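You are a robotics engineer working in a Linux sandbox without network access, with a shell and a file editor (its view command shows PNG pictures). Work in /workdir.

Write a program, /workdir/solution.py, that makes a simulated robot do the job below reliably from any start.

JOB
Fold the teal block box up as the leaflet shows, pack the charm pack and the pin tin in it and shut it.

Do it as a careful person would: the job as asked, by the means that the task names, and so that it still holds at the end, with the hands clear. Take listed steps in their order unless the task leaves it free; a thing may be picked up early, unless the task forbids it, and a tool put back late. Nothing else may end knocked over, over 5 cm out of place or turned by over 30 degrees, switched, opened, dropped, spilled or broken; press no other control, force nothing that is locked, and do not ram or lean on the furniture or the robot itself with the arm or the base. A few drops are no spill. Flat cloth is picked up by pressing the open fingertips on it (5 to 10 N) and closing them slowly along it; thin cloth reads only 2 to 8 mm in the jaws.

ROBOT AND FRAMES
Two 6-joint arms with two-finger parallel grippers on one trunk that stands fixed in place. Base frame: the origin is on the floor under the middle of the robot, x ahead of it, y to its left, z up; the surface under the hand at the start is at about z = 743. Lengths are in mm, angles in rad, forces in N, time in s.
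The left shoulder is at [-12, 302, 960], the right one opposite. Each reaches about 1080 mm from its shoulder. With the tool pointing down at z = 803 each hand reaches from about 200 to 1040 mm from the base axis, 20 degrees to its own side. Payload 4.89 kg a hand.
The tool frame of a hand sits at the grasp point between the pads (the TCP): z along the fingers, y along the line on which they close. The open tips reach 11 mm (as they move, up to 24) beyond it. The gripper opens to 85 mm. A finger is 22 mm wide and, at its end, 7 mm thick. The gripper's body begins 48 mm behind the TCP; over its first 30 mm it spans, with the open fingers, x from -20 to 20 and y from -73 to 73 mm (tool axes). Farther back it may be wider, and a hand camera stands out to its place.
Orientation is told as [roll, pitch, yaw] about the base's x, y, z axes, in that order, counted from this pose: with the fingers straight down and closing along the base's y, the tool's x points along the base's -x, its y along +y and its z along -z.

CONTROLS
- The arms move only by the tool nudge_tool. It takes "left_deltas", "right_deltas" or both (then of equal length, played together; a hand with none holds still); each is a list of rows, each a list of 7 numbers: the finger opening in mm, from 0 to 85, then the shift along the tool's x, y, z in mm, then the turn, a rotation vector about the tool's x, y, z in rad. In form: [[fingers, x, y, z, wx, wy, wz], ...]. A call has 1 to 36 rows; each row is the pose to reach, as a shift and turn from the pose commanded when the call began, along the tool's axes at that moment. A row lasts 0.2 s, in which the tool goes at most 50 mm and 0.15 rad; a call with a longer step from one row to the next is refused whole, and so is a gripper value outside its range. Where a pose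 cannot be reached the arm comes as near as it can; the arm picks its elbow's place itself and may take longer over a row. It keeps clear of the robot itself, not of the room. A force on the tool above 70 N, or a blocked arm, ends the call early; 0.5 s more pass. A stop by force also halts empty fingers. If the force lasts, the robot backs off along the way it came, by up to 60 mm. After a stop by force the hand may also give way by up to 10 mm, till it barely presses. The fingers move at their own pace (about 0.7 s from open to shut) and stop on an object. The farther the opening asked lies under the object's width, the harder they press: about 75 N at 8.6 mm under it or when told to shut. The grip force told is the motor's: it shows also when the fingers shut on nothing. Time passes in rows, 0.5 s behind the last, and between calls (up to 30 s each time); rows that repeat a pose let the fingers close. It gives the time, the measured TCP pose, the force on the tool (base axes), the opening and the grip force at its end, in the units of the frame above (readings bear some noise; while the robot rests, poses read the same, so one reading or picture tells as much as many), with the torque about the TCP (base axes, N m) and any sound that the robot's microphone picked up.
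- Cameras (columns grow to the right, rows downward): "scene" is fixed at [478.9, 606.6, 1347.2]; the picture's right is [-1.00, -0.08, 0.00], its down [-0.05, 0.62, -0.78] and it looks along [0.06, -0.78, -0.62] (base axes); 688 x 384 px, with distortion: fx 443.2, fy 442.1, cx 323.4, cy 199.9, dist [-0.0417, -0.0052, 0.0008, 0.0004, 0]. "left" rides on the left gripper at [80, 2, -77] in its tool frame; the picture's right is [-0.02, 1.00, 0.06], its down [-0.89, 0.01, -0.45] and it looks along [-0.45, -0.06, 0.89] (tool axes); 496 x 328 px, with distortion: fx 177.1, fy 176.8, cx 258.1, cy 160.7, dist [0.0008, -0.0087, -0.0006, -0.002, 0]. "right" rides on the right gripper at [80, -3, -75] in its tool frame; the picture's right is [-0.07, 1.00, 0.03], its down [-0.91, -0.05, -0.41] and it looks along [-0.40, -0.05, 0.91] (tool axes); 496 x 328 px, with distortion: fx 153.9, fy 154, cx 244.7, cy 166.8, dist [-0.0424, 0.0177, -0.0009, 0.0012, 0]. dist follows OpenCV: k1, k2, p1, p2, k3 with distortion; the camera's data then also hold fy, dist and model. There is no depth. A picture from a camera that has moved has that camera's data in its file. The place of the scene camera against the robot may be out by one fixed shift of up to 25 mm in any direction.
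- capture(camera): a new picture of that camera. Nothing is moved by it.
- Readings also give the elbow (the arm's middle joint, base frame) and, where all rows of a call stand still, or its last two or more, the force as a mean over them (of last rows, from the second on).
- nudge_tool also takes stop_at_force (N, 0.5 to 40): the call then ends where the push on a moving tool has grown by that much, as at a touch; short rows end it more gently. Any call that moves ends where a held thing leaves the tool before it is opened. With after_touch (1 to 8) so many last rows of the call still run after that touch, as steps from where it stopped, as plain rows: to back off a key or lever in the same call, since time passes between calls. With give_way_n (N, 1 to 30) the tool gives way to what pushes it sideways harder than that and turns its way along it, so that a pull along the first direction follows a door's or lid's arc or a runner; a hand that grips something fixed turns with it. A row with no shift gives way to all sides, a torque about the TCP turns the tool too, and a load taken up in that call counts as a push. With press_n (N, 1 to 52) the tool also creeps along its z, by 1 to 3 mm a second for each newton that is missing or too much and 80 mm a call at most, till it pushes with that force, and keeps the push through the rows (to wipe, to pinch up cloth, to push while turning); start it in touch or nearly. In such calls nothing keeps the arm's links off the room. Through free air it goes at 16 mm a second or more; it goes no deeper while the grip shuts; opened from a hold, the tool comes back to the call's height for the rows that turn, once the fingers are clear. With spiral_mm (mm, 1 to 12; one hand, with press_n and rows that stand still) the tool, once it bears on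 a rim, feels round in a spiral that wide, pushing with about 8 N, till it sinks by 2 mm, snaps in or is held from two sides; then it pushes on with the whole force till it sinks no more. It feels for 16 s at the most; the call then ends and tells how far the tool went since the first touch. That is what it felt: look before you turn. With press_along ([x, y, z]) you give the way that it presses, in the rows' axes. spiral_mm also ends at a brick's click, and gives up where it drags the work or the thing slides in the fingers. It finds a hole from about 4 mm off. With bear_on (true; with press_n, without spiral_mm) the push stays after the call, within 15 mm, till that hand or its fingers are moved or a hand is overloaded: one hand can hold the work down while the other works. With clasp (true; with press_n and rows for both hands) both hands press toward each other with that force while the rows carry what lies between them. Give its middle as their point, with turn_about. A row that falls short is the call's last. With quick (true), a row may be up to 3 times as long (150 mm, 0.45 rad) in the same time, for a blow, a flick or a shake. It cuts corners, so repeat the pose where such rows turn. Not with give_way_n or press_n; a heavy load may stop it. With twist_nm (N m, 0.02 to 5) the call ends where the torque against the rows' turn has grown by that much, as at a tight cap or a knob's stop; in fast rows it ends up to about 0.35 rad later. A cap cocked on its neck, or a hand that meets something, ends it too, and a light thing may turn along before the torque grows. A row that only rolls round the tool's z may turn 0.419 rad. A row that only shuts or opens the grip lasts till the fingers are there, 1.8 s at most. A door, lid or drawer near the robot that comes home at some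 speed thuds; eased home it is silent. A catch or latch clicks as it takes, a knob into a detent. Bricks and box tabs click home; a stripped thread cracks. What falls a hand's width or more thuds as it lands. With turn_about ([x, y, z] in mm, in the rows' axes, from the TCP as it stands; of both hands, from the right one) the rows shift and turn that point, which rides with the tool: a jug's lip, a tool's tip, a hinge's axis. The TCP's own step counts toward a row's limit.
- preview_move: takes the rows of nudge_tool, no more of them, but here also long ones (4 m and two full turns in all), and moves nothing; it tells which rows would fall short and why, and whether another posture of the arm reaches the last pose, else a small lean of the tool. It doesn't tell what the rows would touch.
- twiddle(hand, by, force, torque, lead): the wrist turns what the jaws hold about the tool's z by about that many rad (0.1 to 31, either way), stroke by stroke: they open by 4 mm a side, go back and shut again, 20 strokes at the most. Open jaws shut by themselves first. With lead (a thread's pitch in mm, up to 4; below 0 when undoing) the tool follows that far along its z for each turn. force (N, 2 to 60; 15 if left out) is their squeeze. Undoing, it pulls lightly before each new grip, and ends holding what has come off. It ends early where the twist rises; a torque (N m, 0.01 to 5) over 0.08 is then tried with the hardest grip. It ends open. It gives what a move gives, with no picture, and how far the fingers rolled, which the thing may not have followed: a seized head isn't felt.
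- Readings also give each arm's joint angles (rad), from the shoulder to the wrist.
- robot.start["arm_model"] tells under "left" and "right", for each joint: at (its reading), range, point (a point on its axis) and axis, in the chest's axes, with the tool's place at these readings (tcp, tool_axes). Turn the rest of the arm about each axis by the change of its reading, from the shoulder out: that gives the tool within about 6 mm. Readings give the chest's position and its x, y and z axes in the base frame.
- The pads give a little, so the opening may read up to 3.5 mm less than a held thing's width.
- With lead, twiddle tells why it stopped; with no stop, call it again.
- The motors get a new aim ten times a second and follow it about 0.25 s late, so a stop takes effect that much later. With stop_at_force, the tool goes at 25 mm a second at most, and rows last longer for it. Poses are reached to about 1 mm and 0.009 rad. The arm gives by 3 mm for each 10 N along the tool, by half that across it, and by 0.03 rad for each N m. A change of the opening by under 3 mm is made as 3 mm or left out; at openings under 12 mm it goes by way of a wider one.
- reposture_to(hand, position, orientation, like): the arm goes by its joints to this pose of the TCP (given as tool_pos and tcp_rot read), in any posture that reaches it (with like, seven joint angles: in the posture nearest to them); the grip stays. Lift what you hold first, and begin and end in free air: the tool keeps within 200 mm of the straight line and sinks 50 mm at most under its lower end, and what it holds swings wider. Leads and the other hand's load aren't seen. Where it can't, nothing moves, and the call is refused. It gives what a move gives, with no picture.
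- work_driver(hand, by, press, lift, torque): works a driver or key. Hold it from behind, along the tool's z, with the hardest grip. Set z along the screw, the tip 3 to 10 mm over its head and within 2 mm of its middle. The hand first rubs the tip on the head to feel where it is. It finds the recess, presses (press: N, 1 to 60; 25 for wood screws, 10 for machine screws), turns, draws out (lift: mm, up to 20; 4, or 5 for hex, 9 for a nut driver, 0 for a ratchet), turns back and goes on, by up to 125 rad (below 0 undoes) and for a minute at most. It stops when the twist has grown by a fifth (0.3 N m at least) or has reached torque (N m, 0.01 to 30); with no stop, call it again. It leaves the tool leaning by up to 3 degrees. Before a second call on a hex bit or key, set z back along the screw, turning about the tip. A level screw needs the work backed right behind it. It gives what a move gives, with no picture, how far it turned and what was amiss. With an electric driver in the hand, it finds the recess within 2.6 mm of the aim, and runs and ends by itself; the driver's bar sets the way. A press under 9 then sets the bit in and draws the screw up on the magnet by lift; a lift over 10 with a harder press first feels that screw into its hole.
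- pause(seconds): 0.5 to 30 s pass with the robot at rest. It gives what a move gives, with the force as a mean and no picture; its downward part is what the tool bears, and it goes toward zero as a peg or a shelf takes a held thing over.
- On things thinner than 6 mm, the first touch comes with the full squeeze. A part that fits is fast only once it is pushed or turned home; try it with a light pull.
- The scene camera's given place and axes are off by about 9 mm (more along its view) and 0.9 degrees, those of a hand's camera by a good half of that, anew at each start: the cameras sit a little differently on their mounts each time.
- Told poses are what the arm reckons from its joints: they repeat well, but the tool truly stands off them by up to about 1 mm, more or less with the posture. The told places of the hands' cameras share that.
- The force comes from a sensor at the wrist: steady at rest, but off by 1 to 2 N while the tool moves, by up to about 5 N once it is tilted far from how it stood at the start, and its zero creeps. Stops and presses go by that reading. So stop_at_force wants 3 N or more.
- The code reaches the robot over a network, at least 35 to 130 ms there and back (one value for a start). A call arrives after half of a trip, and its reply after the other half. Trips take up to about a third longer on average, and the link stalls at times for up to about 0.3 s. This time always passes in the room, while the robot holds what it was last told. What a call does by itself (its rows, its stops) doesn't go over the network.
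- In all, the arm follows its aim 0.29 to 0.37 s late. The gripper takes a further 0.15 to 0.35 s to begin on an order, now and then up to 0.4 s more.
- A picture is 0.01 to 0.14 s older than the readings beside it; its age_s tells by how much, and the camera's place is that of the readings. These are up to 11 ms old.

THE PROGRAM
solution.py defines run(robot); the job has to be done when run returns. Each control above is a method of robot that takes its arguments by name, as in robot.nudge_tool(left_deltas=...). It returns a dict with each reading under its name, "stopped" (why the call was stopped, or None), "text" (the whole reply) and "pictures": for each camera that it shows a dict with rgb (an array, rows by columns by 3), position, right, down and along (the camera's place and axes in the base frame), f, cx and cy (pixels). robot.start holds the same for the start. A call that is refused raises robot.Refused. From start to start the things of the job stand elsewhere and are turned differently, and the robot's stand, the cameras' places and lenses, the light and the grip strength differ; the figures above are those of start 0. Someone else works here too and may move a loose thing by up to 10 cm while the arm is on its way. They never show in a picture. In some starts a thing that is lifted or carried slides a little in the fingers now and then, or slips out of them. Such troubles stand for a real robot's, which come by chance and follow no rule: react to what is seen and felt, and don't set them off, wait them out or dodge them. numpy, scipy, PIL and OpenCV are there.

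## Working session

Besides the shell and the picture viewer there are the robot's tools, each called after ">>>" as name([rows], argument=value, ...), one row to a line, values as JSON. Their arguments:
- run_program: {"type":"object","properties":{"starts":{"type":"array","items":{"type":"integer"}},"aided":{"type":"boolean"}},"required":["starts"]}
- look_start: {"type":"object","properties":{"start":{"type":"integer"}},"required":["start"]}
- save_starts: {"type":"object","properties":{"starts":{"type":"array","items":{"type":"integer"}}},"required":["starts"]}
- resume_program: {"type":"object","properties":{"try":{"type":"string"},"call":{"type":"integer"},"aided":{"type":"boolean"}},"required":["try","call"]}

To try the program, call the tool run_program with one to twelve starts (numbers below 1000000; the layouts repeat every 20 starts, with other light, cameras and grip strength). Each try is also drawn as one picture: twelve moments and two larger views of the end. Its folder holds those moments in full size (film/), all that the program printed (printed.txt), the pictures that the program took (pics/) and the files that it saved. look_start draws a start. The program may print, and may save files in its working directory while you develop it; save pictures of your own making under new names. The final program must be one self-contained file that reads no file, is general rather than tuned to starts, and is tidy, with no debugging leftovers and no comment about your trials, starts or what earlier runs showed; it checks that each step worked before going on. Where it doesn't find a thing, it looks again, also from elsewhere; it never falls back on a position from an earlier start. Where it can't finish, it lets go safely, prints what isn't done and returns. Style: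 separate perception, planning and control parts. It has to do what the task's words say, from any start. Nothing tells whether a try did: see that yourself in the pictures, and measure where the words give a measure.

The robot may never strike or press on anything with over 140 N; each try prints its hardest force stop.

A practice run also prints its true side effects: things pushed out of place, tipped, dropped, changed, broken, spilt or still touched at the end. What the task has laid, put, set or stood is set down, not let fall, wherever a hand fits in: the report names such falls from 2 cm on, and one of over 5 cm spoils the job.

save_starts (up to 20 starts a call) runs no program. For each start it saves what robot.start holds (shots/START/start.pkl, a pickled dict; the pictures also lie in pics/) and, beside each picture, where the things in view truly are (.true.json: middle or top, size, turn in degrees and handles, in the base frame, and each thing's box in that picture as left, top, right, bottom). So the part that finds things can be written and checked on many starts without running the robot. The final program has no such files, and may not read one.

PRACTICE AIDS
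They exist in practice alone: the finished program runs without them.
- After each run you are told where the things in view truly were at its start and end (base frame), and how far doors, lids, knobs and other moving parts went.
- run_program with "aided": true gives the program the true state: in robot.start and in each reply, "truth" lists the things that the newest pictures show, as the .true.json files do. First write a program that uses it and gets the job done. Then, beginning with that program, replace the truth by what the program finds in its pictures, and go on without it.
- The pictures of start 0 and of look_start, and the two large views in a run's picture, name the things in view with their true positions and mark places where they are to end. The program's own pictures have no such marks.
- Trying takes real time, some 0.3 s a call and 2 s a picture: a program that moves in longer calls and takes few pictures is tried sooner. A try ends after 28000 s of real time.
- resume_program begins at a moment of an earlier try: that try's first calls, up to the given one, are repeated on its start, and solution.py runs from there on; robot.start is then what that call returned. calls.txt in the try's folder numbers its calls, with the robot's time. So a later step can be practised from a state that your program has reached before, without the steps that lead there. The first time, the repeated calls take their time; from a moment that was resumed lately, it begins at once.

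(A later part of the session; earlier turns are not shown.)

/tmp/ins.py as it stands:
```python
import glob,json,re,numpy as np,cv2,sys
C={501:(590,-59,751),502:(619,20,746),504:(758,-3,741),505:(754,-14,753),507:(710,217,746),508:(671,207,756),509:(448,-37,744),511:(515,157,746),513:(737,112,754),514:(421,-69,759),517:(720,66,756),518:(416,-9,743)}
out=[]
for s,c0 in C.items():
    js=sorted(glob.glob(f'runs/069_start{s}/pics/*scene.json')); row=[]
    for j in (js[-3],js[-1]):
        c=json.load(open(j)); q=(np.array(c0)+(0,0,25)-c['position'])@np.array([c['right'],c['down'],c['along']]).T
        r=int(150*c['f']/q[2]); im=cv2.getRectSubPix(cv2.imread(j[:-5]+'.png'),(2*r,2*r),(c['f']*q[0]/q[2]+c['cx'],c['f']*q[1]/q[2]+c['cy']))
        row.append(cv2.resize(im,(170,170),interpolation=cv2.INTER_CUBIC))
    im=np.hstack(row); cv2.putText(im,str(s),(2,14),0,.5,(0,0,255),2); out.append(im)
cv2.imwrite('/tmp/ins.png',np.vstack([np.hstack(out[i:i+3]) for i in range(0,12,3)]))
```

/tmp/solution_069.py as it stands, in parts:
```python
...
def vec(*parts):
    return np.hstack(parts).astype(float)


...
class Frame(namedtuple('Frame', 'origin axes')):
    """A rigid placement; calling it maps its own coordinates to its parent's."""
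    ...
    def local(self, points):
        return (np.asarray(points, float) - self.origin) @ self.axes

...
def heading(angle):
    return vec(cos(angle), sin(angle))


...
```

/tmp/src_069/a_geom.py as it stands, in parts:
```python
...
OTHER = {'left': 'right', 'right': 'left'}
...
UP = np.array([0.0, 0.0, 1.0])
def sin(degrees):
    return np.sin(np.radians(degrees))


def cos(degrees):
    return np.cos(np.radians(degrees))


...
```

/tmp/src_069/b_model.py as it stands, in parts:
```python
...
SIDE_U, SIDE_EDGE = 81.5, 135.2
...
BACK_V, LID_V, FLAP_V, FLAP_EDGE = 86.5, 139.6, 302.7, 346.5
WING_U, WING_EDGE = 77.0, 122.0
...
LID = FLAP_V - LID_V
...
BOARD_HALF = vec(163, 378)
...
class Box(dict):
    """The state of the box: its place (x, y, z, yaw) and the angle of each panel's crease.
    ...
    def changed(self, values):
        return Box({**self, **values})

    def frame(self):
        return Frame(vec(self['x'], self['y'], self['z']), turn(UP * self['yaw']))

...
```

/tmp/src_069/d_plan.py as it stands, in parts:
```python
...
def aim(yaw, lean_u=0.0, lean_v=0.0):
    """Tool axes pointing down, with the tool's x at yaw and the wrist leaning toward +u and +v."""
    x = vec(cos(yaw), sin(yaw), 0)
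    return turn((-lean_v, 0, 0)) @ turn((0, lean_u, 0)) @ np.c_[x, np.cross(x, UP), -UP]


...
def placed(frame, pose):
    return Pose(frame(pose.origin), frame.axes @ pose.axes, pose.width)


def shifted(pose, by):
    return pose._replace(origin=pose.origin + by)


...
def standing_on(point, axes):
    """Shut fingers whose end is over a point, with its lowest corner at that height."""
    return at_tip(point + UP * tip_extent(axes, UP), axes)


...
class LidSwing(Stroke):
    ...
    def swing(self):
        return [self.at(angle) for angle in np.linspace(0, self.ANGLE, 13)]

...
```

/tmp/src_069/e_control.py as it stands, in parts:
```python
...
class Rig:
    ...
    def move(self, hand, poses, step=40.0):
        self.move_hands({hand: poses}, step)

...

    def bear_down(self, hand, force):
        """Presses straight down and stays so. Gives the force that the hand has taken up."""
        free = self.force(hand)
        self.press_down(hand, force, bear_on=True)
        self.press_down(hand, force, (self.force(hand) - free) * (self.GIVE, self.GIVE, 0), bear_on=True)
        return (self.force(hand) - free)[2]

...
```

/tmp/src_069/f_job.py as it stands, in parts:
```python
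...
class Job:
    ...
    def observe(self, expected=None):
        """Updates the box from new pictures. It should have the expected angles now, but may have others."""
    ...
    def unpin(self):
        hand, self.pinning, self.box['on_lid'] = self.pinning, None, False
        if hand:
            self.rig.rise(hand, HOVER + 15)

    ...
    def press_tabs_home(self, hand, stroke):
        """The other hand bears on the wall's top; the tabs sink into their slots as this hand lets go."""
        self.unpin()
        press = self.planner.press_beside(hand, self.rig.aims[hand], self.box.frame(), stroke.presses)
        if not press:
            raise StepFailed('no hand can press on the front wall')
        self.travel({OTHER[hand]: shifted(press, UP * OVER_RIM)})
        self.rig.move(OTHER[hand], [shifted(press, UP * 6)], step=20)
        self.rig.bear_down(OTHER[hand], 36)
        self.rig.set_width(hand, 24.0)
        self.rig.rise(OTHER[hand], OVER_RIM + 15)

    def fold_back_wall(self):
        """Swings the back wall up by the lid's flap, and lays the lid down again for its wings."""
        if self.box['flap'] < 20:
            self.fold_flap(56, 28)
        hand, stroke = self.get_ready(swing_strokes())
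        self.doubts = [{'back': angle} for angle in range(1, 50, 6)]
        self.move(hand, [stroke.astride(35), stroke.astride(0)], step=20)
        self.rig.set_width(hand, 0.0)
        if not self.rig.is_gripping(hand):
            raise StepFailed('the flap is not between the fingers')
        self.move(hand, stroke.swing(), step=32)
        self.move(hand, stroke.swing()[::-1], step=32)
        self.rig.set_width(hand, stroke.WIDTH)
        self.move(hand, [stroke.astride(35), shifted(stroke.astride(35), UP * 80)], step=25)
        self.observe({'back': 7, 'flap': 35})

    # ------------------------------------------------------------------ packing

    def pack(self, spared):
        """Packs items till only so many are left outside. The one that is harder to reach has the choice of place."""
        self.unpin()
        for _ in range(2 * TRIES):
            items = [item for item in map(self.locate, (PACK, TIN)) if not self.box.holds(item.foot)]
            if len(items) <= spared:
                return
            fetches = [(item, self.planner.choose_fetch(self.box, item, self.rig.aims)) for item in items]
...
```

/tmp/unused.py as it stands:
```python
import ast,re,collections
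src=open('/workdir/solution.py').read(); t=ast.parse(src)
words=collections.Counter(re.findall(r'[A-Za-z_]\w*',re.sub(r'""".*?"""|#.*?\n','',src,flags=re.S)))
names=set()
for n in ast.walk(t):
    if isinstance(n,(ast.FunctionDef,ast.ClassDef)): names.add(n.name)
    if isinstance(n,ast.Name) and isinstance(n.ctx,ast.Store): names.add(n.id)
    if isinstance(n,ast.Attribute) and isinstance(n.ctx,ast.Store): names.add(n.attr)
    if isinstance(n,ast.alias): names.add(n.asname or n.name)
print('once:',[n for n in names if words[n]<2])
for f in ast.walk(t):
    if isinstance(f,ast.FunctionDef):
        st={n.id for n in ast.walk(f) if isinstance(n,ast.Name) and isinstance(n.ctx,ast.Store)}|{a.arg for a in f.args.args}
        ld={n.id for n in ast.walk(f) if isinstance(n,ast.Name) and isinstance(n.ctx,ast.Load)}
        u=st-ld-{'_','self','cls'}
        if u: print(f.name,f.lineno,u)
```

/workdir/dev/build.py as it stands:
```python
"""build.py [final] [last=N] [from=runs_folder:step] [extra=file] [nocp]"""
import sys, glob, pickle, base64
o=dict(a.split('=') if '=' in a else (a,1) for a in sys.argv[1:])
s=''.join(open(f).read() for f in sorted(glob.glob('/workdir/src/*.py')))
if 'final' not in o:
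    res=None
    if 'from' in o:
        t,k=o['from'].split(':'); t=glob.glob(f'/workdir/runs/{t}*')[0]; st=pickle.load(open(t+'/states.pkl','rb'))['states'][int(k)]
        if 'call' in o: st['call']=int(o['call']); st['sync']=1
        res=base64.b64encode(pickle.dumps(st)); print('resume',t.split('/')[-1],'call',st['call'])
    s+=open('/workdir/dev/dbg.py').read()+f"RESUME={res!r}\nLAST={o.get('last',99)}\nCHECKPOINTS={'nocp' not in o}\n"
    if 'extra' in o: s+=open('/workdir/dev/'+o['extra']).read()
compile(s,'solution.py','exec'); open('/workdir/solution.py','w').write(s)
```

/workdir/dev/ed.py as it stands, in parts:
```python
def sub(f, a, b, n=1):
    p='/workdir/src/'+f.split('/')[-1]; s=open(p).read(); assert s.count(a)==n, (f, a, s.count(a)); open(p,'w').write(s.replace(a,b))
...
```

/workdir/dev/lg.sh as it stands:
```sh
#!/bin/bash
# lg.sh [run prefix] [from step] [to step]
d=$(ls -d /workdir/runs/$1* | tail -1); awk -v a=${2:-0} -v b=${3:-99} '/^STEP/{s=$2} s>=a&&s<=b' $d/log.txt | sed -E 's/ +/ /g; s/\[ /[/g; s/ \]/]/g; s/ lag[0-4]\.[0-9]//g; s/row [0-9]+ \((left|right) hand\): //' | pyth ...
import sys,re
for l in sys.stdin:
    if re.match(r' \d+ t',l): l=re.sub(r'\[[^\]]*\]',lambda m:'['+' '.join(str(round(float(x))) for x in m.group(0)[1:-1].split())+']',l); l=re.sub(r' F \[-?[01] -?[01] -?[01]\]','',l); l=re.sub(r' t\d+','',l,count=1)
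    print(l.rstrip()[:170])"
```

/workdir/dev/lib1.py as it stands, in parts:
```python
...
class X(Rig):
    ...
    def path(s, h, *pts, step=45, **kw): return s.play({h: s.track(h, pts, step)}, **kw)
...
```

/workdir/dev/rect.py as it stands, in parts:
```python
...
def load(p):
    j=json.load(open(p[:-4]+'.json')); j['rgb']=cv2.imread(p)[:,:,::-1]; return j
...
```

View /tmp/ins.png

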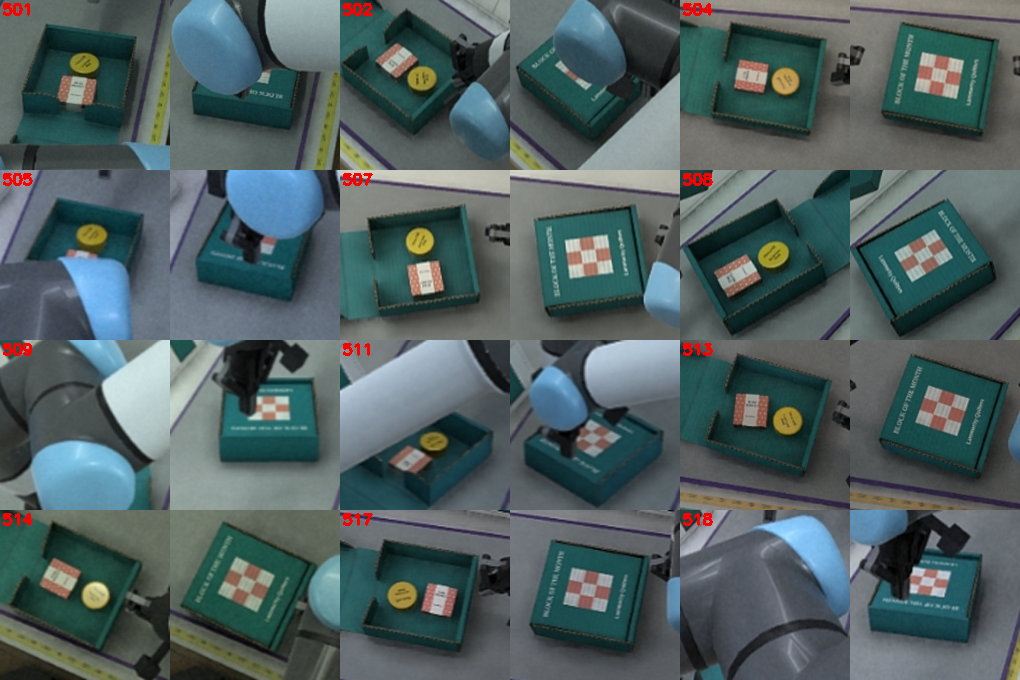

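```bash
cd /workdir && sed -n 4,5p runs/069_start511/calls.txt | cut -c1-200; for s in 502 504 511; do echo -n "$s: "; awk '{c=($4=="capture")?"c":"n"; if(c=="n")k++; else if(k){printf "%d@%d ",k,$1; k=0}}END{print ""}' runs/069_start$s/calls.txt; done; python3 - <<'EOF'
import glob,cv2,numpy as np
o=[]
for s in (509,518):
    o.append(cv2.imread(sorted(glob.glob(f'runs/069_start{s}/pics/*right.png'))[-4]))
cv2.imwrite('/tmp/ins2.png',np.hstack(o))
EOF
```

```text
4 5.3 s nudge_tool
5 5.4 s capture
502: 1@5 1@9 5@17 16@36 2@41 17@61 3@67 7@77 3@83 7@93 2@98 7@108 3@114 7@124 17@144 22@169 2@174 14@191 2@196 10@209 2@214 16@233 2@238 16@257 5@265 2@270 12@285 4@292 1@296 11@310 4@317 1@321 6@330 14@347 
504: 1@5 1@9 5@17 16@36 2@41 11@55 15@73 3@79 7@89 3@95 7@105 2@110 7@120 3@126 7@136 18@157 18@178 1@182 18@203 1@207 18@228 1@232 16@251 1@255 15@273 2@278 10@291 2@296 16@315 2@320 9@332 7@342 6@351 2@356 13@372 4@379 1@383 12@398 4@405 1@409 6@418 12@433 
511: 1@5 1@9 5@17 12@32 13@48 2@53 16@72 2@77 7@87 3@93 7@103 2@108 7@118 3@124 7@134 17@154 16@173 2@178 14@195 2@200 10@213 2@218 18@239 2@244 11@258 9@270 10@283 2@288 1@292 11@306 10@319 10@332 2@337 1@341 11@355 14@372 5@380 2@385 1@389 11@403 4@410 2@415 12@430 4@437 1@441 6@450 11@464 
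```

View /tmp/ins2.png

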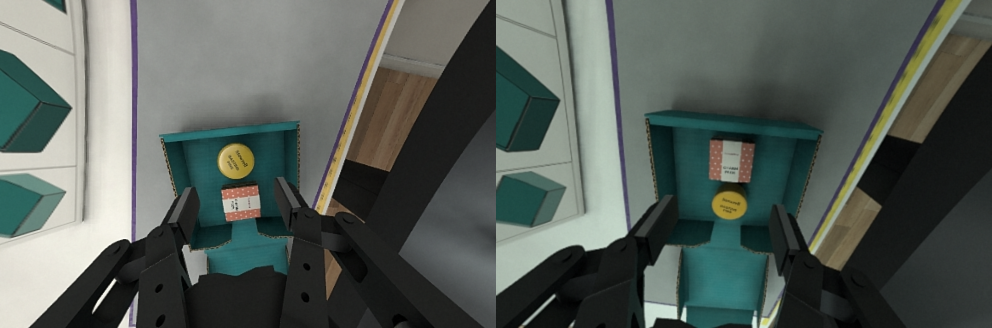

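```bash
cd /workdir; python3 dev/build.py
```

```text
(no output)
```

>>> run_program(starts=[504,511], aided=true)

```text
start 504: the program ran to its end; ended at 661 s after 451 calls; force stops 0; side effects: none; picture: runs/070_start504/film.png
truly, at the start (base frame, mm): teal block box middle [724.0, 28.0, 741.0], turned 10.0 degrees; charm pack middle [825.0, -290.0, 749.0], turned -15.0 degrees; teal block box inside top [724.0, 30.0, 742.0], turned 10.0 degrees; pin tin middle [859.0, -159.0, 752.0], turned 29.0 degrees; teal block box left back ear middle [598.0, 119.0, 741.0], turned to 0.0 degrees (shut 90.0, open 0.0); teal block box left lid wing middle [588.0, 232.0, 741.0], turned to 0.0 degrees (shut 90.0, open 0.0); teal block box lid middle [684.0, 246.0, 741.0], turned to 0.0 degrees (shut 90.0, open 0.0); teal block box back wall middle [704.0, 140.0, 741.0], turned to -0.0 degrees (shut 90.0, open 0.0); teal block box left side middle [618.0, 9.0, 741.0], turned to -0.0 degrees (shut 90.0, open 0.0); teal block box lid flap middle [666.0, 347.0, 741.0], turned to 0.0 degrees (shut 90.0, open 0.0); purple-edged project board middle [721.0, 30.0, 735.0], turned -87.0 degrees; teal block box right lid wing middle [780.0, 267.0, 741.0], turned to 0.0 degrees (shut 90.0, open 0.0); teal block box left front ear middle [638.0, -102.0, 741.0], turned to -0.0 degrees (shut 90.0, open 0.0); teal block box right back ear middle [810.0, 158.0, 741.0], turned to 0.0 degrees (shut 90.0, open 0.0); teal block box inner wall middle [755.0, -142.0, 741.0], turned to -0.0 degrees (shut 90.0, open 0.0)
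truly, at the end (base frame, mm): teal block box wall top middle [757.0, -82.0, 794.0], turned to 91.1 degrees (shut 90.0, open 0.0); teal block box left back ear middle [722.0, 86.0, 768.0], turned to 97.3 degrees (shut 90.0, open 0.0); teal block box front wall middle [756.0, -85.0, 768.0], turned to 89.5 degrees (shut 90.0, open 0.0); teal block box back wall middle [775.0, 88.0, 768.0], turned to 89.4 degrees (shut 90.0, open 0.0); teal block box inner wall middle [757.0, -78.0, 768.0], turned to 88.1 degrees (shut 90.0, open 0.0); teal block box lid flap middle [758.0, -74.0, 765.0], turned to 87.1 degrees (shut 90.0, open 0.0); teal block box lid middle [766.0, 7.0, 791.0], turned to 93.0 degrees (shut 90.0, open 0.0); teal block box left lid wing middle [692.0, 12.0, 770.0], turned to 96.8 degrees (shut 90.0, open 0.0); teal block box left side middle [685.0, 10.0, 768.0], turned to 89.8 degrees (shut 90.0, open 0.0); purple-edged project board middle [726.0, 31.0, 735.0], turned -87.0 degrees; teal block box right side middle [847.0, -8.0, 768.0], turned to 89.5 degrees (shut 90.0, open 0.0); block box leaflet middle [1047.0, -41.0, 863.0], turned -89.0 degrees
truly, parts that move: teal block box left back ear turns from 90 (shut) to 0 (open) degrees: 0 at the start, -78.9 to 169.1 on the way, 97.3 at the end; teal block box left lid wing turns from 90 (shut) to 0 (open) degrees: 0 at the start, 0 to 172 on the way, 96.8 at the end; teal block box lid turns from 90 (shut) to 0 (open) degrees: 0 at the start, -1.6 to 93 on the way, 93 at the end; teal block box back wall turns from 90 (shut) to 0 (open) degrees: -0 at the start, -1.5 to 90.5 on the way, 89.4 at the end; teal block box left side turns from 90 (shut) to 0 (open) degrees: -0 at the start, -0 to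 162.1 on the way, 89.8 at the end; teal block box lid flap turns from 90 (shut) to 0 (open) degrees: 0 at the start, 0 to 107.8 on the way, 87.1 at the end; teal block box right lid wing turns from 90 (shut) to 0 (open) degrees: 0 at the start, 0 to 172 on the way, 96.9 at the end; teal block box left front ear turns from 90 (shut) to 0 (open) degrees: -0 at the start, -78.9 to 166.8 on the way, 89.6 at the end
step 7 failed: the tabs do not click home
step 7 failed: the tabs do not click home
step 7 failed: the tabs do not click home
ALL DONE
t=661 calls=451 real=960

start 511: the program ran to its end; ended at 642 s after 421 calls; force stops 1, the hardest at 70 N; side effects: none; picture: runs/070_start511/film.png
truly, at the start (base frame, mm): teal block box middle [507.0, 154.0, 746.0], turned -3.0 degrees; charm pack middle [487.0, -188.0, 755.0], turned 178.0 degrees; teal block box inside top [507.0, 156.0, 747.0], turned -3.0 degrees; pin tin middle [685.0, -144.0, 755.0], turned 133.0 degrees; block box leaflet middle [788.0, 259.0, 868.0], turned -79.0 degrees; teal block box right back ear middle [621.0, 261.0, 746.0], turned to 0.0 degrees (shut 90.0, open 0.0); teal block box right lid wing middle [617.0, 374.0, 746.0], turned to 0.0 degrees (shut 90.0, open 0.0); teal block box back wall middle [513.0, 267.0, 746.0], turned to -0.0 degrees (shut 90.0, open 0.0); teal block box right side middle [615.0, 149.0, 746.0], turned to -0.0 degrees (shut 90.0, open 0.0); teal block box lid middle [519.0, 375.0, 746.0], turned to 0.0 degrees (shut 90.0, open 0.0); purple-edged project board middle [508.0, 158.0, 740.0], turned -74.0 degrees; teal block box left back ear middle [405.0, 272.0, 746.0], turned to 0.0 degrees (shut 90.0, open 0.0); teal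 block box right front ear middle [609.0, 36.0, 746.0], turned to -0.0 degrees (shut 90.0, open 0.0); teal block box lid flap middle [525.0, 478.0, 746.0], turned to 0.0 degrees (shut 90.0, open 0.0); teal block box left lid wing middle [422.0, 384.0, 746.0], turned to 0.0 degrees (shut 90.0, open 0.0); teal block box left side middle [399.0, 160.0, 746.0], turned to -0.0 degrees (shut 90.0, open 0.0)
truly, at the end (base frame, mm): teal block box wall top middle [511.0, 71.0, 799.0], turned to 91.9 degrees (shut 90.0, open 0.0); teal block box left back ear middle [468.0, 241.0, 773.0], turned to 89.5 degrees (shut 90.0, open 0.0); teal block box front wall middle [510.0, 68.0, 773.0], turned to 89.5 degrees (shut 90.0, open 0.0); teal block box inner wall middle [511.0, 75.0, 773.0], turned to 87.3 degrees (shut 90.0, open 0.0); teal block box lid flap middle [511.0, 79.0, 770.0], turned to 85.2 degrees (shut 90.0, open 0.0); teal block box back wall middle [520.0, 242.0, 773.0], turned to 87.8 degrees (shut 90.0, open 0.0); teal block box lid middle [516.0, 161.0, 796.0], turned to 94.5 degrees (shut 90.0, open 0.0); teal block box left lid wing middle [441.0, 163.0, 775.0], turned to 96.6 degrees (shut 90.0, open 0.0); teal block box left side middle [434.0, 159.0, 773.0], turned to 89.7 degrees (shut 90.0, open 0.0); teal block box right side middle [597.0, 150.0, 773.0], turned to 89.7 degrees (shut 90.0, open 0.0); purple-edged project board middle [511.0, 159.0, 740.0], turned -74.0 degrees; block box leaflet middle [796.0, 260.0, 868.0], turned -80.0 degrees
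truly, parts that move: teal block box right back ear turns from 90 (shut) to 0 (open) degrees: 0 at the start, -78.9 to 167.2 on the way, 89.5 at the end; teal block box right lid wing turns from 90 (shut) to 0 (open) degrees: 0 at the start, 0 to 172 on the way, 96.6 at the end; teal block box back wall turns from 90 (shut) to 0 (open) degrees: -0 at the start, -0.5 to 90.5 on the way, 87.8 at the end; teal block box right side turns from 90 (shut) to 0 (open) degrees: -0 at the start, -0 to 161.8 on the way, 89.7 at the end; teal block box lid turns from 90 (shut) to 0 (open) degrees: 0 at the start, -1.7 to 94.6 on the way, 94.5 at the end; teal block box left back ear turns from 90 (shut) to 0 (open) degrees: 0 at the start, -78.8 to 167.5 on the way, 89.5 at the end; teal block box right front ear turns from 90 (shut) to 0 (open) degrees: -0 at the start, -78.9 to 166.5 on the way, 89.6 at the end; teal block box lid flap turns from 90 (shut) to 0 (open) degrees: 0 at the start, -0.4 to 111 on the way, 85.2 at the end
step 10 failed: stopped in row 5 (left hand): the force on the tool passed its limit at 70 N (the readings are from 
step 10 failed: the wing does not stand up
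ALL DONE
t=642 calls=421 real=960
```

```bash
cd /workdir && cp /tmp/solution_069.py solution.py; bash dev/lg.sh 070_start504 7 7 | cut -c1-150 | sed -n 18,48p
```

```text
 150 r16 [0 -85 65] F [0 -5 3] fw=91 wt=12 iw=39 rfe=96
 151 r6 [1 -80 58] lag10.8 F [-2 1 19] wt=58 iw=34 rfe=92
 152 r4 [1 -80 55] lag7.1 F [-6 -1 34] fw=87 wt=93 iw=22 ls=91 lfe=92 rfe=89
 153 r2 [0 -82 68] lag16.5 fw=70 wt=62 iw=26 ls=88
 154 r6 [0 -186 97] fw=48 wt=47 iw=25
 155 l4 [-2 16 95] lag23.7
 156 l14 [0 15 106] r14 [-36 -186 100] w56.4/56 g0
 match 0.92 cpu 0.5
 OBS 159 err [-1. -0.5 0.3] -0.1 lbe 91/98 lfe 89/92
 160 l5 [0 15 9]
 161 l4 [1 14 4] lag5.4 F [-13 5 35]
 162 l4 [1 14 4] F [-6 2 44]
 163 r8 [-35 -110 52] F [0 0 2] w56.8/56 g1 fw=65 wt=57 iw=26
 164 r18 [-35 -80 17] F [-1 4 6] w16.3/13 g20 fw=89 wt=77 iw=93 lfe=90
 165 r1 [-35 -83 17] F [-2 -3 6] w9.2/4 g48 wt=70 iw=110
 166 r4 [-35 -83 17] F [-2 -3 6] w9.2/4 g48
 167 l4 [0 14 96] lag22.5 F [-1 1 -2]
 168 l6 [60 -80 98] F [-2 2 -2]
 169 l2 [61 -80 69] F [-2 1 -1]
 170 l4 [62 -78 54] lag14.6 F [-2 8 18]
 171 l4 [62 -74 33] lag21.2 F [-2 9 2]
 172 r1 [-35 -86 19] w23.9/24 g0 iw=108 tilt2
 173 l3 [60 -78 67] lag16.5 F [-2 1 -2]
 174 r1 [-34 -86 22] w55.9/56 g0
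 175 l5 [61 -78 145] F [-2 1 -2] r5 [-35 -83 97] w55.9/56 g0
FAILED the tabs do not click home
 176 l2 [60 -78 155] F [-2 1 -2]
 177 r2 [-35 -83 110] w55.9/56 g0
 match 0.96 cpu 0.4
 OBS 180 err [-0.3 -0.2 0.3] -0.2 wt 52/71 iw 69/108 lbe 92/98
 181 l6 [0 15 106] r6 [-35 -185 99] w55.9/56 g0
```

```bash
cd /workdir && grep -n "def press_beside" -A16 src/d_plan.py; grep -n "def pin_poses\|def pressing\|def above" -A11 src/d_plan.py | head -30; bash dev/lg.sh 070_start504 7 7 | grep -E " l4 \[(5|6|3|4)" | cut -c1-110; echo; bash dev/lg.sh 070_start511 10 10 | cut -c1-130 | head -34
```

```text
507:    def press_beside(self, hand, held, frame, spots):
508-        """A pose in which the other hand presses on one of the spots while this hand keeps a pose, or None."""
509-        balls, other, options = self.arms[hand].balls(held), OTHER[hand], []
510-        for spot, toward, lean in product(spots, range(0, 181, 30), (8, 18, 28, 36)):
511-            pose = placed(frame, standing_on(spot, aim(toward, *lean * heading(toward))))
512-            if np.linalg.norm(pose.origin - held.origin) > 75 and self.reaches(other, pose):
513-                options.append(((lean / 25) ** 2 * (1 + sin(toward)) + self.effort(other, pose, pose), pose))
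514-        for _, pose in sorted(options, key=lambda option: option[0]):
515-            if all(gap(self.arms[other].balls(stop), balls) > self.arm_gap and self.fits(other, stop)
516-                   for stop in (pose, shifted(pose, UP * OVER_RIM))):
517-                return pose
518-        return None
519-
520-    def choose_pushers(self, box):
521-        """The hand that works from behind the box, its LidPush, and the other hand's FlapTuck."""
522-        frame, options = box.frame(), []
523-
436:    def above(self, hand, origin, roll=0.0):
437-        """A pose at or near a point, with shut fingers that point down."""
438-        return self.nearer(hand, Pose(origin, self.arms[hand].rolled(origin, -UP, roll), 0.0))
439-
440-    def park(self, hand, drawn_in=False):
441-        """A pose in which a hand waits beside the box, or else near its shoulder."""
442-        base = self.arms[hand].base
443-        origin = self.board((-130, 310 * np.sign(base[1]), 260))
444-        offset = (origin - base) * (1, 1, 0)
445-        return self.above(hand, origin - drawn_in * max(0, np.linalg.norm(offset) - 450) * unit(offset))
446-
447-    def lookouts(self, point, roll):
--
452:    def pin_poses(self, hand, frame, spots, start):
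453-        """Ways for a hand to pin the card, as (cost, pose in the frame, balls)."""
454-        options = []
455-        for (rank, spot), toward, lean, twist in product(enumerate(spots), range(0, 360, 45), (18, 28, 38),
456-                                                         (0, -60, 60)):
457-            pin = standing_on(vec(spot, CARD), aim(toward + twist, *lean * heading(toward)))
458-            pose = placed(frame, pin)
459-            if self.reaches(hand, pose):
460-                options.append((0.1 * rank + (lean / 25) ** 2 + self.effort(hand, pose, start), pin, pose))
461-        return options
462-
463-    def choose(self, box, strokes, poses, pinning):
 170 l4 [62 -78 54] lag14.6 F [-2 8 18]
 171 l4 [62 -74 33] lag21.2 F [-2 9 2]
 193 l4 [60 -80 96] F [-2 1 -1]
 195 l4 [62 -77 55] lag14.3 F [-3 8 19]
 196 l4 [63 -71 42] lag13.8 F [1 13 3] wt=75 iw=105
 218 l4 [60 -81 97] F [-2 2 -1]
 220 l4 [62 -78 55] lag14.1 F [-5 8 19]
 221 l4 [62 -73 49] lag7.2 F [-2 15 28]
 243 l4 [60 -80 96] F [-2 1 -1]
 245 l4 [62 -78 56] lag11.4 F [-5 5 22]
 246 l4 [62 -77 54] F [-5 8 34] wt=77

STEP 10 fold the right wing of the lid call 245
 246 l4 [25 249 105] lag15.9
 247 l7 [134 216 102] r7 [1 175 107]
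 match 0.96 cpu 0.2
 OBS 250 err [0.6 -1.4 -0.1] 0.2 wt 87/92 iw 92/87
 251 r5 [1 176 10] tilt3
 252 r4 [1 176 6] lag5.3 F [-4 -9 35] tilt5
 253 r4 [1 176 6] F [-2 -4 44] tilt5
 254 l5 [134 215 14] lag6.5 tilt5 the force on the tool passed its limit at 70 N (the readings
FAILED stopped in the force on the tool passed its limit at 70 N (the readings are from after the stop); the commanded pose is now
 255 l4 [134 216 111] tilt5
 256 r4 [1 177 108]
 match 0.96 cpu 0.4
 OBS 259 err [0.8 -1.2 -0.1] 0.1 wt 87/92 iw 92/87
 260 l2 [133 215 102] r2 [0 175 108]
 match 0.97 cpu 0.4
 OBS 263 err [0.5 -0.9 -0.1] 0.1 wt 87/92 iw 92/87
 264 r5 [0 174 12] tilt2
 265 r4 [0 174 6] lag5.1 F [-4 -8 32] tilt5
 266 r4 [0 174 6] F [-3 -4 44] tilt5
 267 l5 [134 215 10] F [-4 -1 8] tilt5
 268 l9 [133 215 10] lag10.8 F [-3 -1 3] tilt5 FELT
 269 l1 [134 214 11] F [-2 0 4] tilt5
 270 l3 [126 215 9] tilt5
 271 l1 [123 215 8] tilt5
 272 l1 [118 215 9] tilt5
 273 l2 [108 215 34] tilt5
 274 l6 [140 215 11] lag5.5 F [-7 -1 15] tilt5
 275 l3 [131 215 5] tilt5
 276 l1 [129 215 5] tilt5
 277 l1 [127 215 5] tilt5
 278 l1 [126 215 6] tilt5
 279 l1 [124 214 6] F [2 0 1] tilt5
 280 l16 [48 215 5] F [-2 -1 6] tilt5
```

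```bash
cd /workdir && grep -n "def room_gap" -A10 src/d_plan.py; grep -n "LEAFLET" src/*.py | head -4; grep -n "def standing_on" -A6 src/d_plan.py; python3 - <<'EOF'
import glob,pickle,numpy as np,cv2
seen={}
for d in sorted(glob.glob('runs/05[4-9]*')+glob.glob('runs/06[018]*')):
    try: s=pickle.load(open(d+'/states.pkl','rb'))
    except Exception: continue
    k=int(d.split('start')[1])%20
    for T in s.get('true',{}).values():
        if 'block box leaflet' in T and 'purple-edged project board' in T and k not in seen:
            L,B=T['block box leaflet'],T['purple-edged project board']; a=np.radians(B['yaw']+90); dl=np.array(L['centre'][:2])-B['centre'][:2]
            seen[k]=(round(dl@(np.cos(a),np.sin(a))),round(dl@(-np.sin(a),np.cos(a))),round(L['yaw']-B['yaw']))
print(sorted(seen.items()))
c=[l.split() for l in open('runs/070_start511/calls.txt')]; n=sum(1 for x in c if int(x[0])<=250 and x[3]=='capture')
f=sorted(glob.glob('runs/070_start511/pics/*.png'))[3:]; print(f[n-3:n])
cv2.imwrite('/tmp/z.png',np.hstack([cv2.imread(p) for p in f[n-3:n-1]]))
EOF
```

```text
407:    def room_gap(self, balls):
408-        """The distance to the bench, to the leaflet that leans back beyond the board, and to the wall at its right."""
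409-        across, along, z = self.board.local(balls[:, :3]).T
410-        leaflet = (BOARD_HALF[0] + 35 - across) * cos(25) + z * sin(25)
411-        return (np.array([z + 8, leaflet, BOARD_HALF[1] + 135 + along]) - balls[:, 3]).min()
412-
413-    def fits(self, hand, pose):
414-        return self.reaches(hand, pose) and self.room_gap(self.arms[hand].balls(pose)) > 0
415-
416-    def follows(self, hand, path, margin=1.0):
417-        """Whether an arm gets from pose to pose without running into a joint's stop."""
36:def standing_on(point, axes):
37-    """Shut fingers whose end is over a point, with its lowest corner at that height."""
38-    return at_tip(point + UP * tip_extent(axes, UP), axes)
39-
40-
41-class Stroke:
42-    """What the planner needs to know of a stroke."""
[(0, (334, 25, -3)), (1, (309, -6, -1)), (2, (295, 30, -1)), (3, (323, 93, -4)), (4, (322, -88, -2)), (5, (348, -11, -12)), (6, (361, -16, -9)), (7, (342, -5, 5)), (8, (313, -1, 3)), (9, (324, -94, -5)), (10, (313, -152, -3)), (11, (296, 20, -5)), (12, (332, -19, 1)), (13, (317, -121, 1)), (14, (329, -74, 0)), (15, (311, -75, -6)), (16, (335, 11, -4)), (17, (308, -27, -3)), (18, (315, -85, -6)), (19, (365, -106, -1))]
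['runs/070_start511/pics/279_left.png', 'runs/070_start511/pics/280_right.png', 'runs/070_start511/pics/281_scene.png']
```

View /tmp/z.png

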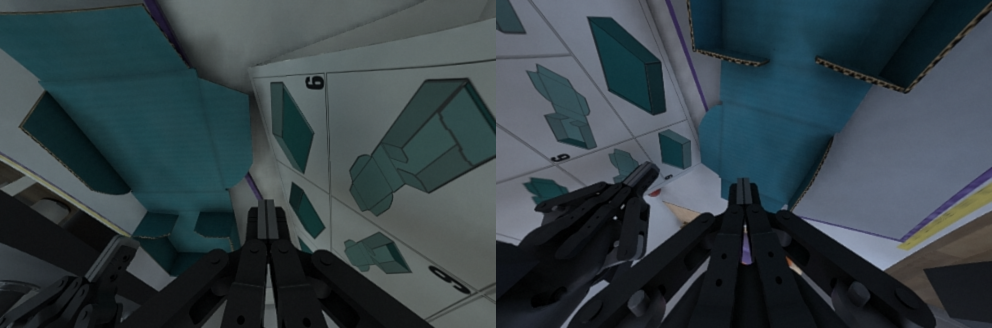

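```bash
cd /workdir
grep -n "^BOARD_HALF\|WING_EDGE" src/b_model.py | head -3; python3 - <<'EOF'
import glob,pickle,numpy as np
exec(open('/tmp/solution_069.py').read())
seen={}
for d in sorted(glob.glob('runs/05[4-9]*')+glob.glob('runs/06[018]*')+glob.glob('runs/070*'))[::-1]:
    try: s=pickle.load(open(d+'/states.pkl','rb')); st=s['states'][8]
    except Exception: continue
    k=int(d.split('start')[1])%20
    for T in s.get('true',{}).values():
        if 'block box leaflet' in T and k not in seen:
            L=T['block box leaflet']; b=Box({'on_lid':False,**st['box']}); B=Frame(*st['board']); ey=vec(heading(L['yaw']+90),0)
            P=np.array([b.frame()((su*WING_EDGE,235,0)) for su in (-1,1)]); S=np.array([b.frame()((su*SIDE_EDGE,0,0)) for su in (-1,1)])
            seen[k]=(round(B.local(P)[:,0].max()-BOARD_HALF[0]),round(-((P-L['centre'])@ey).max()-96.5),round(-((S-L['centre'])@ey).max()-96.5))
print('layout:(overhang, wing gap, side gap)',sorted(seen.items()))
EOF
```

```text
9:WING_U, WING_EDGE = 77.0, 122.0
14:BOARD_HALF = vec(163, 378)
36:    wing = np.array([(WING_U, 145), (87, 149.5), (100, 160), (112, 175.5), (WING_EDGE, 196),
layout:(overhang, wing gap, side gap) [(0, (-130, 214, 115)), (1, (-101, 160, 135)), (2, (-59, 99, 69)), (3, (-73, 148, 117)), (4, (30, 36, 53)), (5, (-5, 143, 95)), (6, (-120, 267, 208)), (7, (-118, 174, 114)), (8, (-105, 171, 74)), (9, (-122, 217, 110)), (10, (-63, 139, 94)), (11, (35, 18, 63)), (12, (-66, 138, 112)), (13, (-38, 90, 108)), (14, (-86, 160, 160)), (15, (-36, 125, 128)), (16, (-77, 166, 89)), (17, (-15, 78, 69)), (18, (-62, 152, 86)), (19, (2, 112, 134))]
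```

```bash
cd /workdir && python3 - <<'EOF'
import sys; sys.path.insert(0,'dev')
from ed import *
sub('d_plan.py',"""    def fits(self, hand, pose):
""","""    def overhang(self, box):
        \"\"\"How far the lid's wings reach beyond the board, toward the leaflet.\"\"\"
        edges = box.frame()([(su * WING_EDGE, FLAP_V - LID / 2, 0) for su in (-1, 1)])
        return self.board.local(edges)[:, 0].max() - BOARD_HALF[0]

    def fits(self, hand, pose):
""")
sub('d_plan.py',"""            pose = placed(frame, standing_on(spot, aim(toward, *lean * heading(toward))))
            if np.linalg.norm(pose.origin - held.origin) > 75""","""            drift = vec(0, lean / 6 * sin(toward), 0)    # leaning fingers slide toward their wrist under load
            pose = placed(frame, standing_on(spot - drift, aim(toward, *lean * heading(toward))))
            if np.linalg.norm(pose.origin - held.origin) > 75""")
sub('e_control.py',"""    def bear_down(self, hand, force):
        \"\"\"Presses straight down and stays so. Gives the force that the hand has taken up.\"\"\"""","""    def bear_down(self, hand, force, give=GIVE):
        \"\"\"Presses straight down, giving way to the side, and stays so. Gives the force that the hand takes up.\"\"\"""")
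sub('e_control.py',"(self.GIVE, self.GIVE, 0)","(give, give, 0)")
sub('f_job.py',"self.rig.bear_down(OTHER[hand], 36)","self.rig.bear_down(OTHER[hand], 36, give=0)")
sub('f_job.py',"""        self.move(hand, stroke.swing()[::-1], step=32)
""","""        self.move(hand, stroke.swing()[::-1], step=32)
        self.draw_onto_board(hand)
""")
sub('f_job.py',"""        self.observe({'back': 7, 'flap': 35})
""","""        self.observe({'back': 7, 'flap': 35})

    def draw_onto_board(self, hand):
        \"\"\"Slides the box by its flap, if need be, so that fingers fit in between the wings and the leaflet.\"\"\"
        overhang = self.planner.overhang(self.box)
        if overhang > 8:
            shift = -min(overhang, 45) * self.planner.board.axes[:, 0]
            self.unpin()
            self.rig.move(hand, [shifted(self.rig.aims[hand], shift + UP * 3)] * 2, step=8)
            self.box = self.box.changed({'x': self.box['x'] + shift[0], 'y': self.box['y'] + shift[1]})
""")
EOF
python3 dev/build.py from=070_start504:7 last=10; grep -n "def __call__" -A3 src/a_geom.py
```

```text
resume 070_start504 call 132
65:    def __call__(self, points):
66-        return self.origin + np.asarray(points, float) @ self.axes.T
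67-
68-    def local(self, points):
```

>>> resume_program(try="070_start504", call=133, aided=true)

```text
start 504: the program ran to its end; ended at 416 s after 138 calls; force stops 0; side effects: kit lid is still touched; picture: runs/071_start504/film.png
truly, at the start (base frame, mm): teal block box middle [724.0, 28.0, 741.0], turned 10.0 degrees; charm pack middle [825.0, -290.0, 749.0], turned -15.0 degrees; teal block box inside top [724.0, 30.0, 742.0], turned 10.0 degrees; pin tin middle [859.0, -159.0, 752.0], turned 29.0 degrees; teal block box left back ear middle [598.0, 119.0, 741.0], turned to 0.0 degrees (shut 90.0, open 0.0); teal block box left lid wing middle [588.0, 232.0, 741.0], turned to 0.0 degrees (shut 90.0, open 0.0); teal block box lid middle [684.0, 246.0, 741.0], turned to 0.0 degrees (shut 90.0, open 0.0); teal block box back wall middle [704.0, 140.0, 741.0], turned to -0.0 degrees (shut 90.0, open 0.0); teal block box left side middle [618.0, 9.0, 741.0], turned to -0.0 degrees (shut 90.0, open 0.0); teal block box lid flap middle [666.0, 347.0, 741.0], turned to 0.0 degrees (shut 90.0, open 0.0); purple-edged project board middle [721.0, 30.0, 735.0], turned -87.0 degrees; teal block box right lid wing middle [780.0, 267.0, 741.0], turned to 0.0 degrees (shut 90.0, open 0.0); teal block box left front ear middle [638.0, -102.0, 741.0], turned to -0.0 degrees (shut 90.0, open 0.0); teal block box right back ear middle [810.0, 158.0, 741.0], turned to 0.0 degrees (shut 90.0, open 0.0); teal block box inner wall middle [755.0, -142.0, 741.0], turned to -0.0 degrees (shut 90.0, open 0.0)
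truly, at the end (base frame, mm): teal block box middle [751.0, 27.0, 749.0], turned -2.0 degrees; charm pack middle [827.0, -289.0, 749.0], turned -15.0 degrees; teal block box inside top [751.0, 29.0, 750.0], turned -2.0 degrees; pin tin middle [861.0, -158.0, 752.0], turned 29.0 degrees; teal block box lid middle [761.0, 248.0, 741.0], turned to 0.0 degrees (shut 90.0, open 0.0); teal block box left lid wing middle [687.0, 254.0, 761.0], turned to 96.9 degrees (shut 90.0, open 0.0); teal block box back wall middle [756.0, 140.0, 741.0], turned to 5.3 degrees (shut 90.0, open 0.0); teal block box right lid wing middle [836.0, 248.0, 761.0], turned to 97.0 degrees (shut 90.0, open 0.0); teal block box left back ear middle [702.0, 110.0, 768.0], turned to 98.0 degrees (shut 90.0, open 0.0); teal block box right back ear middle [807.0, 111.0, 768.0], turned to 88.5 degrees (shut 90.0, open 0.0); teal block box lid flap middle [765.0, 349.0, 751.0], turned to 25.9 degrees (shut 90.0, open 0.0); purple-edged project board middle [725.0, 31.0, 735.0], turned -87.0 degrees; teal block box left side middle [670.0, 33.0, 776.0], turned to 89.8 degrees (shut 90.0, open 0.0); teal block box right side middle [833.0, 26.0, 776.0], turned to 89.9 degrees (shut 90.0, open 0.0); teal block box inner wall middle [748.0, -50.0, 784.0], turned to 92.5 degrees (shut 90.0, open 0.0); teal block box wall top middle [748.0, -51.0, 810.0], turned to 86.7 degrees (shut 90.0, open 0.0)
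truly, parts that move: teal block box left back ear turns from 90 (shut) to 0 (open) degrees: 0 at the start, -78.9 to 169.1 on the way, 98 at the end; teal block box left lid wing turns from 90 (shut) to 0 (open) degrees: 0 at the start, 0 to 172 on the way, 96.9 at the end; teal block box lid turns from 90 (shut) to 0 (open) degrees: 0 at the start, -1.7 to 10.5 on the way, 0 at the end; teal block box back wall turns from 90 (shut) to 0 (open) degrees: -0 at the start, -1 to 90.5 on the way, 5.3 at the end; teal block box left side turns from 90 (shut) to 0 (open) degrees: -0 at the start, -0 to 162.1 on the way, 89.8 at the end; teal block box lid flap turns from 90 (shut) to 0 (open) degrees: 0 at the start, 0 to 57.5 on the way, 25.9 at the end; teal block box right lid wing turns from 90 (shut) to 0 (open) degrees: 0 at the start, 0 to 172 on the way, 97 at the end; teal block box left front ear turns from 90 (shut) to 0 (open) degrees: -0 at the start, -78.9 to 166.8 on the way, 89.6 at the end
t=416 calls=270 real=331
```

```bash
cd /workdir && bash dev/lg.sh 071 7 7 | cut -c1-110 | tail -12 | head -8; bash dev/lg.sh 071 8 8 | cut -c1-130 | tail -10; python3 dev/build.py from=070_start511:8 last=11
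```

```text
 168 l4 [0 15 96] lag22.3
 169 l14 [60 -85 97] F [-1 1 -2]
 170 l2 [61 -86 69] F [-2 2 -1]
 171 l4 [62 -82 59] lag10.5 F [-4 10 24]
 172 l4 [64 -81 57] F [-5 14 34] wt=75 iw=105
 173 r1 [-33 -84 21] lag5.7 w23.9/24 g0 wt=87 iw=92 click, click
 174 l3 [60 -86 73] lag34.1 F [-2 1 -1]
 175 r1 [-33 -84 25] lag5.5 w55.9/56 g0
 211 l5 [0 322 24] F [-2 1 -1] w58.4/58 g0
 212 l1 [0 316 20] F [-4 -5 -2] w2.8/0 g65 l=2 lf=48
 213 l4 [0 316 20] F [-3 -5 -2] w2.8/0 g66
 214 l21 [-1 48 232] lag6.0 F [8 4 -13] w2.8/0 g65 bw=90 l=10 lf=14
 215 l21 [0 317 22] F [-4 -6 -1] w2.8/0 g65 bw=2 l=-1 lf=48
 216 l1 [0 321 26] F [-2 2 -1] w58.4/58 g0 bw=5 lf=26
 217 l6 [0 344 131] F [-2 2 -2] w58.4/58 g0
 match 0.89 cpu 0.4
 OBS 220 err [-1.2 -1.2 0.3] -0.5 lbe 89/98 lfe 84/90 rbe 95/89
END err [-1.2 -1.2 0.3] -0.5 lbe 89/98 lfe 84/90 rbe 95/89
resume 070_start511 call 177
```

>>> resume_program(try="070_start511", call=177, aided=true)

```text
start 511: the program ran to its end; ended at 452 s after 105 calls; force stops 0; side effects: kit lid is still touched; picture: runs/072_start511/film.png
truly, at the start (base frame, mm): teal block box middle [507.0, 154.0, 746.0], turned -3.0 degrees; charm pack middle [487.0, -188.0, 755.0], turned 178.0 degrees; teal block box inside top [507.0, 156.0, 747.0], turned -3.0 degrees; pin tin middle [685.0, -144.0, 755.0], turned 133.0 degrees; block box leaflet middle [788.0, 259.0, 868.0], turned -79.0 degrees; teal block box right back ear middle [621.0, 261.0, 746.0], turned to 0.0 degrees (shut 90.0, open 0.0); teal block box right lid wing middle [617.0, 374.0, 746.0], turned to 0.0 degrees (shut 90.0, open 0.0); teal block box back wall middle [513.0, 267.0, 746.0], turned to -0.0 degrees (shut 90.0, open 0.0); teal block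 box right side middle [615.0, 149.0, 746.0], turned to -0.0 degrees (shut 90.0, open 0.0); teal block box lid middle [519.0, 375.0, 746.0], turned to 0.0 degrees (shut 90.0, open 0.0); purple-edged project board middle [508.0, 158.0, 740.0], turned -74.0 degrees; teal block box left back ear middle [405.0, 272.0, 746.0], turned to 0.0 degrees (shut 90.0, open 0.0); teal block box right front ear middle [609.0, 36.0, 746.0], turned to -0.0 degrees (shut 90.0, open 0.0); teal block box lid flap middle [525.0, 478.0, 746.0], turned to 0.0 degrees (shut 90.0, open 0.0); teal block box left lid wing middle [422.0, 384.0, 746.0], turned to 0.0 degrees (shut 90.0, open 0.0); teal block box left side middle [399.0, 160.0, 746.0], turned to -0.0 degrees (shut 90.0, open 0.0)
truly, at the end (base frame, mm): teal block box middle [486.0, 146.0, 754.0], turned -3.0 degrees; pin tin middle [686.0, -144.0, 755.0], turned 133.0 degrees; teal block box back wall middle [492.0, 259.0, 746.0], turned to 5.2 degrees (shut 90.0, open 0.0); teal block box lid middle [498.0, 367.0, 746.0], turned to 0.1 degrees (shut 90.0, open 0.0); teal block box left lid wing middle [424.0, 375.0, 766.0], turned to 97.3 degrees (shut 90.0, open 0.0); teal block box left back ear middle [438.0, 231.0, 773.0], turned to 97.1 degrees (shut 90.0, open 0.0); teal block box right back ear middle [543.0, 230.0, 773.0], turned to 88.0 degrees (shut 90.0, open 0.0); teal block box right lid wing middle [573.0, 366.0, 766.0], turned to 97.2 degrees (shut 90.0, open 0.0); teal block box lid flap middle [504.0, 461.0, 763.0], turned to 53.1 degrees (shut 90.0, open 0.0); purple-edged project board middle [510.0, 159.0, 740.0], turned -74.0 degrees; teal block box left side middle [404.0, 154.0, 780.0], turned to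 89.6 degrees (shut 90.0, open 0.0); teal block box right side middle [567.0, 144.0, 780.0], turned to 89.5 degrees (shut 90.0, open 0.0); teal block box inner wall middle [481.0, 70.0, 788.0], turned to 87.2 degrees (shut 90.0, open 0.0); block box leaflet middle [788.0, 259.0, 868.0], turned -79.0 degrees; case middle [552.0, 898.0, 762.0], turned -76.0 degrees
truly, parts that move: teal block box right back ear turns from 90 (shut) to 0 (open) degrees: 0 at the start, -78.9 to 167.2 on the way, 88 at the end; teal block box right lid wing turns from 90 (shut) to 0 (open) degrees: 0 at the start, 0 to 172 on the way, 97.2 at the end; teal block box back wall turns from 90 (shut) to 0 (open) degrees: -0 at the start, -0.5 to 90.5 on the way, 5.2 at the end; teal block box right side turns from 90 (shut) to 0 (open) degrees: -0 at the start, -0 to 161.8 on the way, 89.5 at the end; teal block box lid turns from 90 (shut) to 0 (open) degrees: 0 at the start, -1.4 to 9.5 on the way, 0.1 at the end; teal block box left back ear turns from 90 (shut) to 0 (open) degrees: 0 at the start, -78.8 to 167.5 on the way, 97.1 at the end; teal block box right front ear turns from 90 (shut) to 0 (open) degrees: -0 at the start, -78.9 to 166.5 on the way, 89.6 at the end; teal block box lid flap turns from 90 (shut) to 0 (open) degrees: 0 at the start, -0.4 to 106 on the way, 53.1 at the end
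t=452 calls=282 real=266
```

```bash
cd /workdir; bash dev/lg.sh 072 8 8 | cut -c1-130 | tail -8; bash dev/lg.sh 072 9 11 | grep -E "STEP|FAIL" | cut -c1-100
```

```text
 214 l21 [0 317 24] F [2 -7 2] w2.8/0 g89 bw=3 l=-1 lf=48 rbe=88
 215 r4 [-1 -16 101] lag19.9
 216 l5 [-28 307 23] F [2 0 2] w2.8/0 g89
 217 l1 [0 321 26] w58.4/58 g0 lf=26
 218 l6 [0 343 131] w58.4/58 g0 bw=4
 match 0.84 cpu 0.4
 OBS 221 err [1.1 -1.3 -0.1] 0.1 wt 87/92 iw 92/87 lbe 93/97
END err [1.1 -1.3 -0.1] 0.1 wt 87/92 iw 92/87 lbe 93/97
STEP 9 fold the left wing of the lid call 222
STEP 10 fold the right wing of the lid call 246
STEP 11 fold the flap of the lid call 273
```

```bash
cd /workdir && python3 dev/build.py final && python3 /tmp/unused.py; awk 'length>120{print FNR": "length}' solution.py; rm -rf /tmp/src_073 && cp -r src /tmp/src_073 && cp solution.py /tmp/solution_073.py
```

```text
once: ['__call__', 'run']
lever 660 {'pin'}
```

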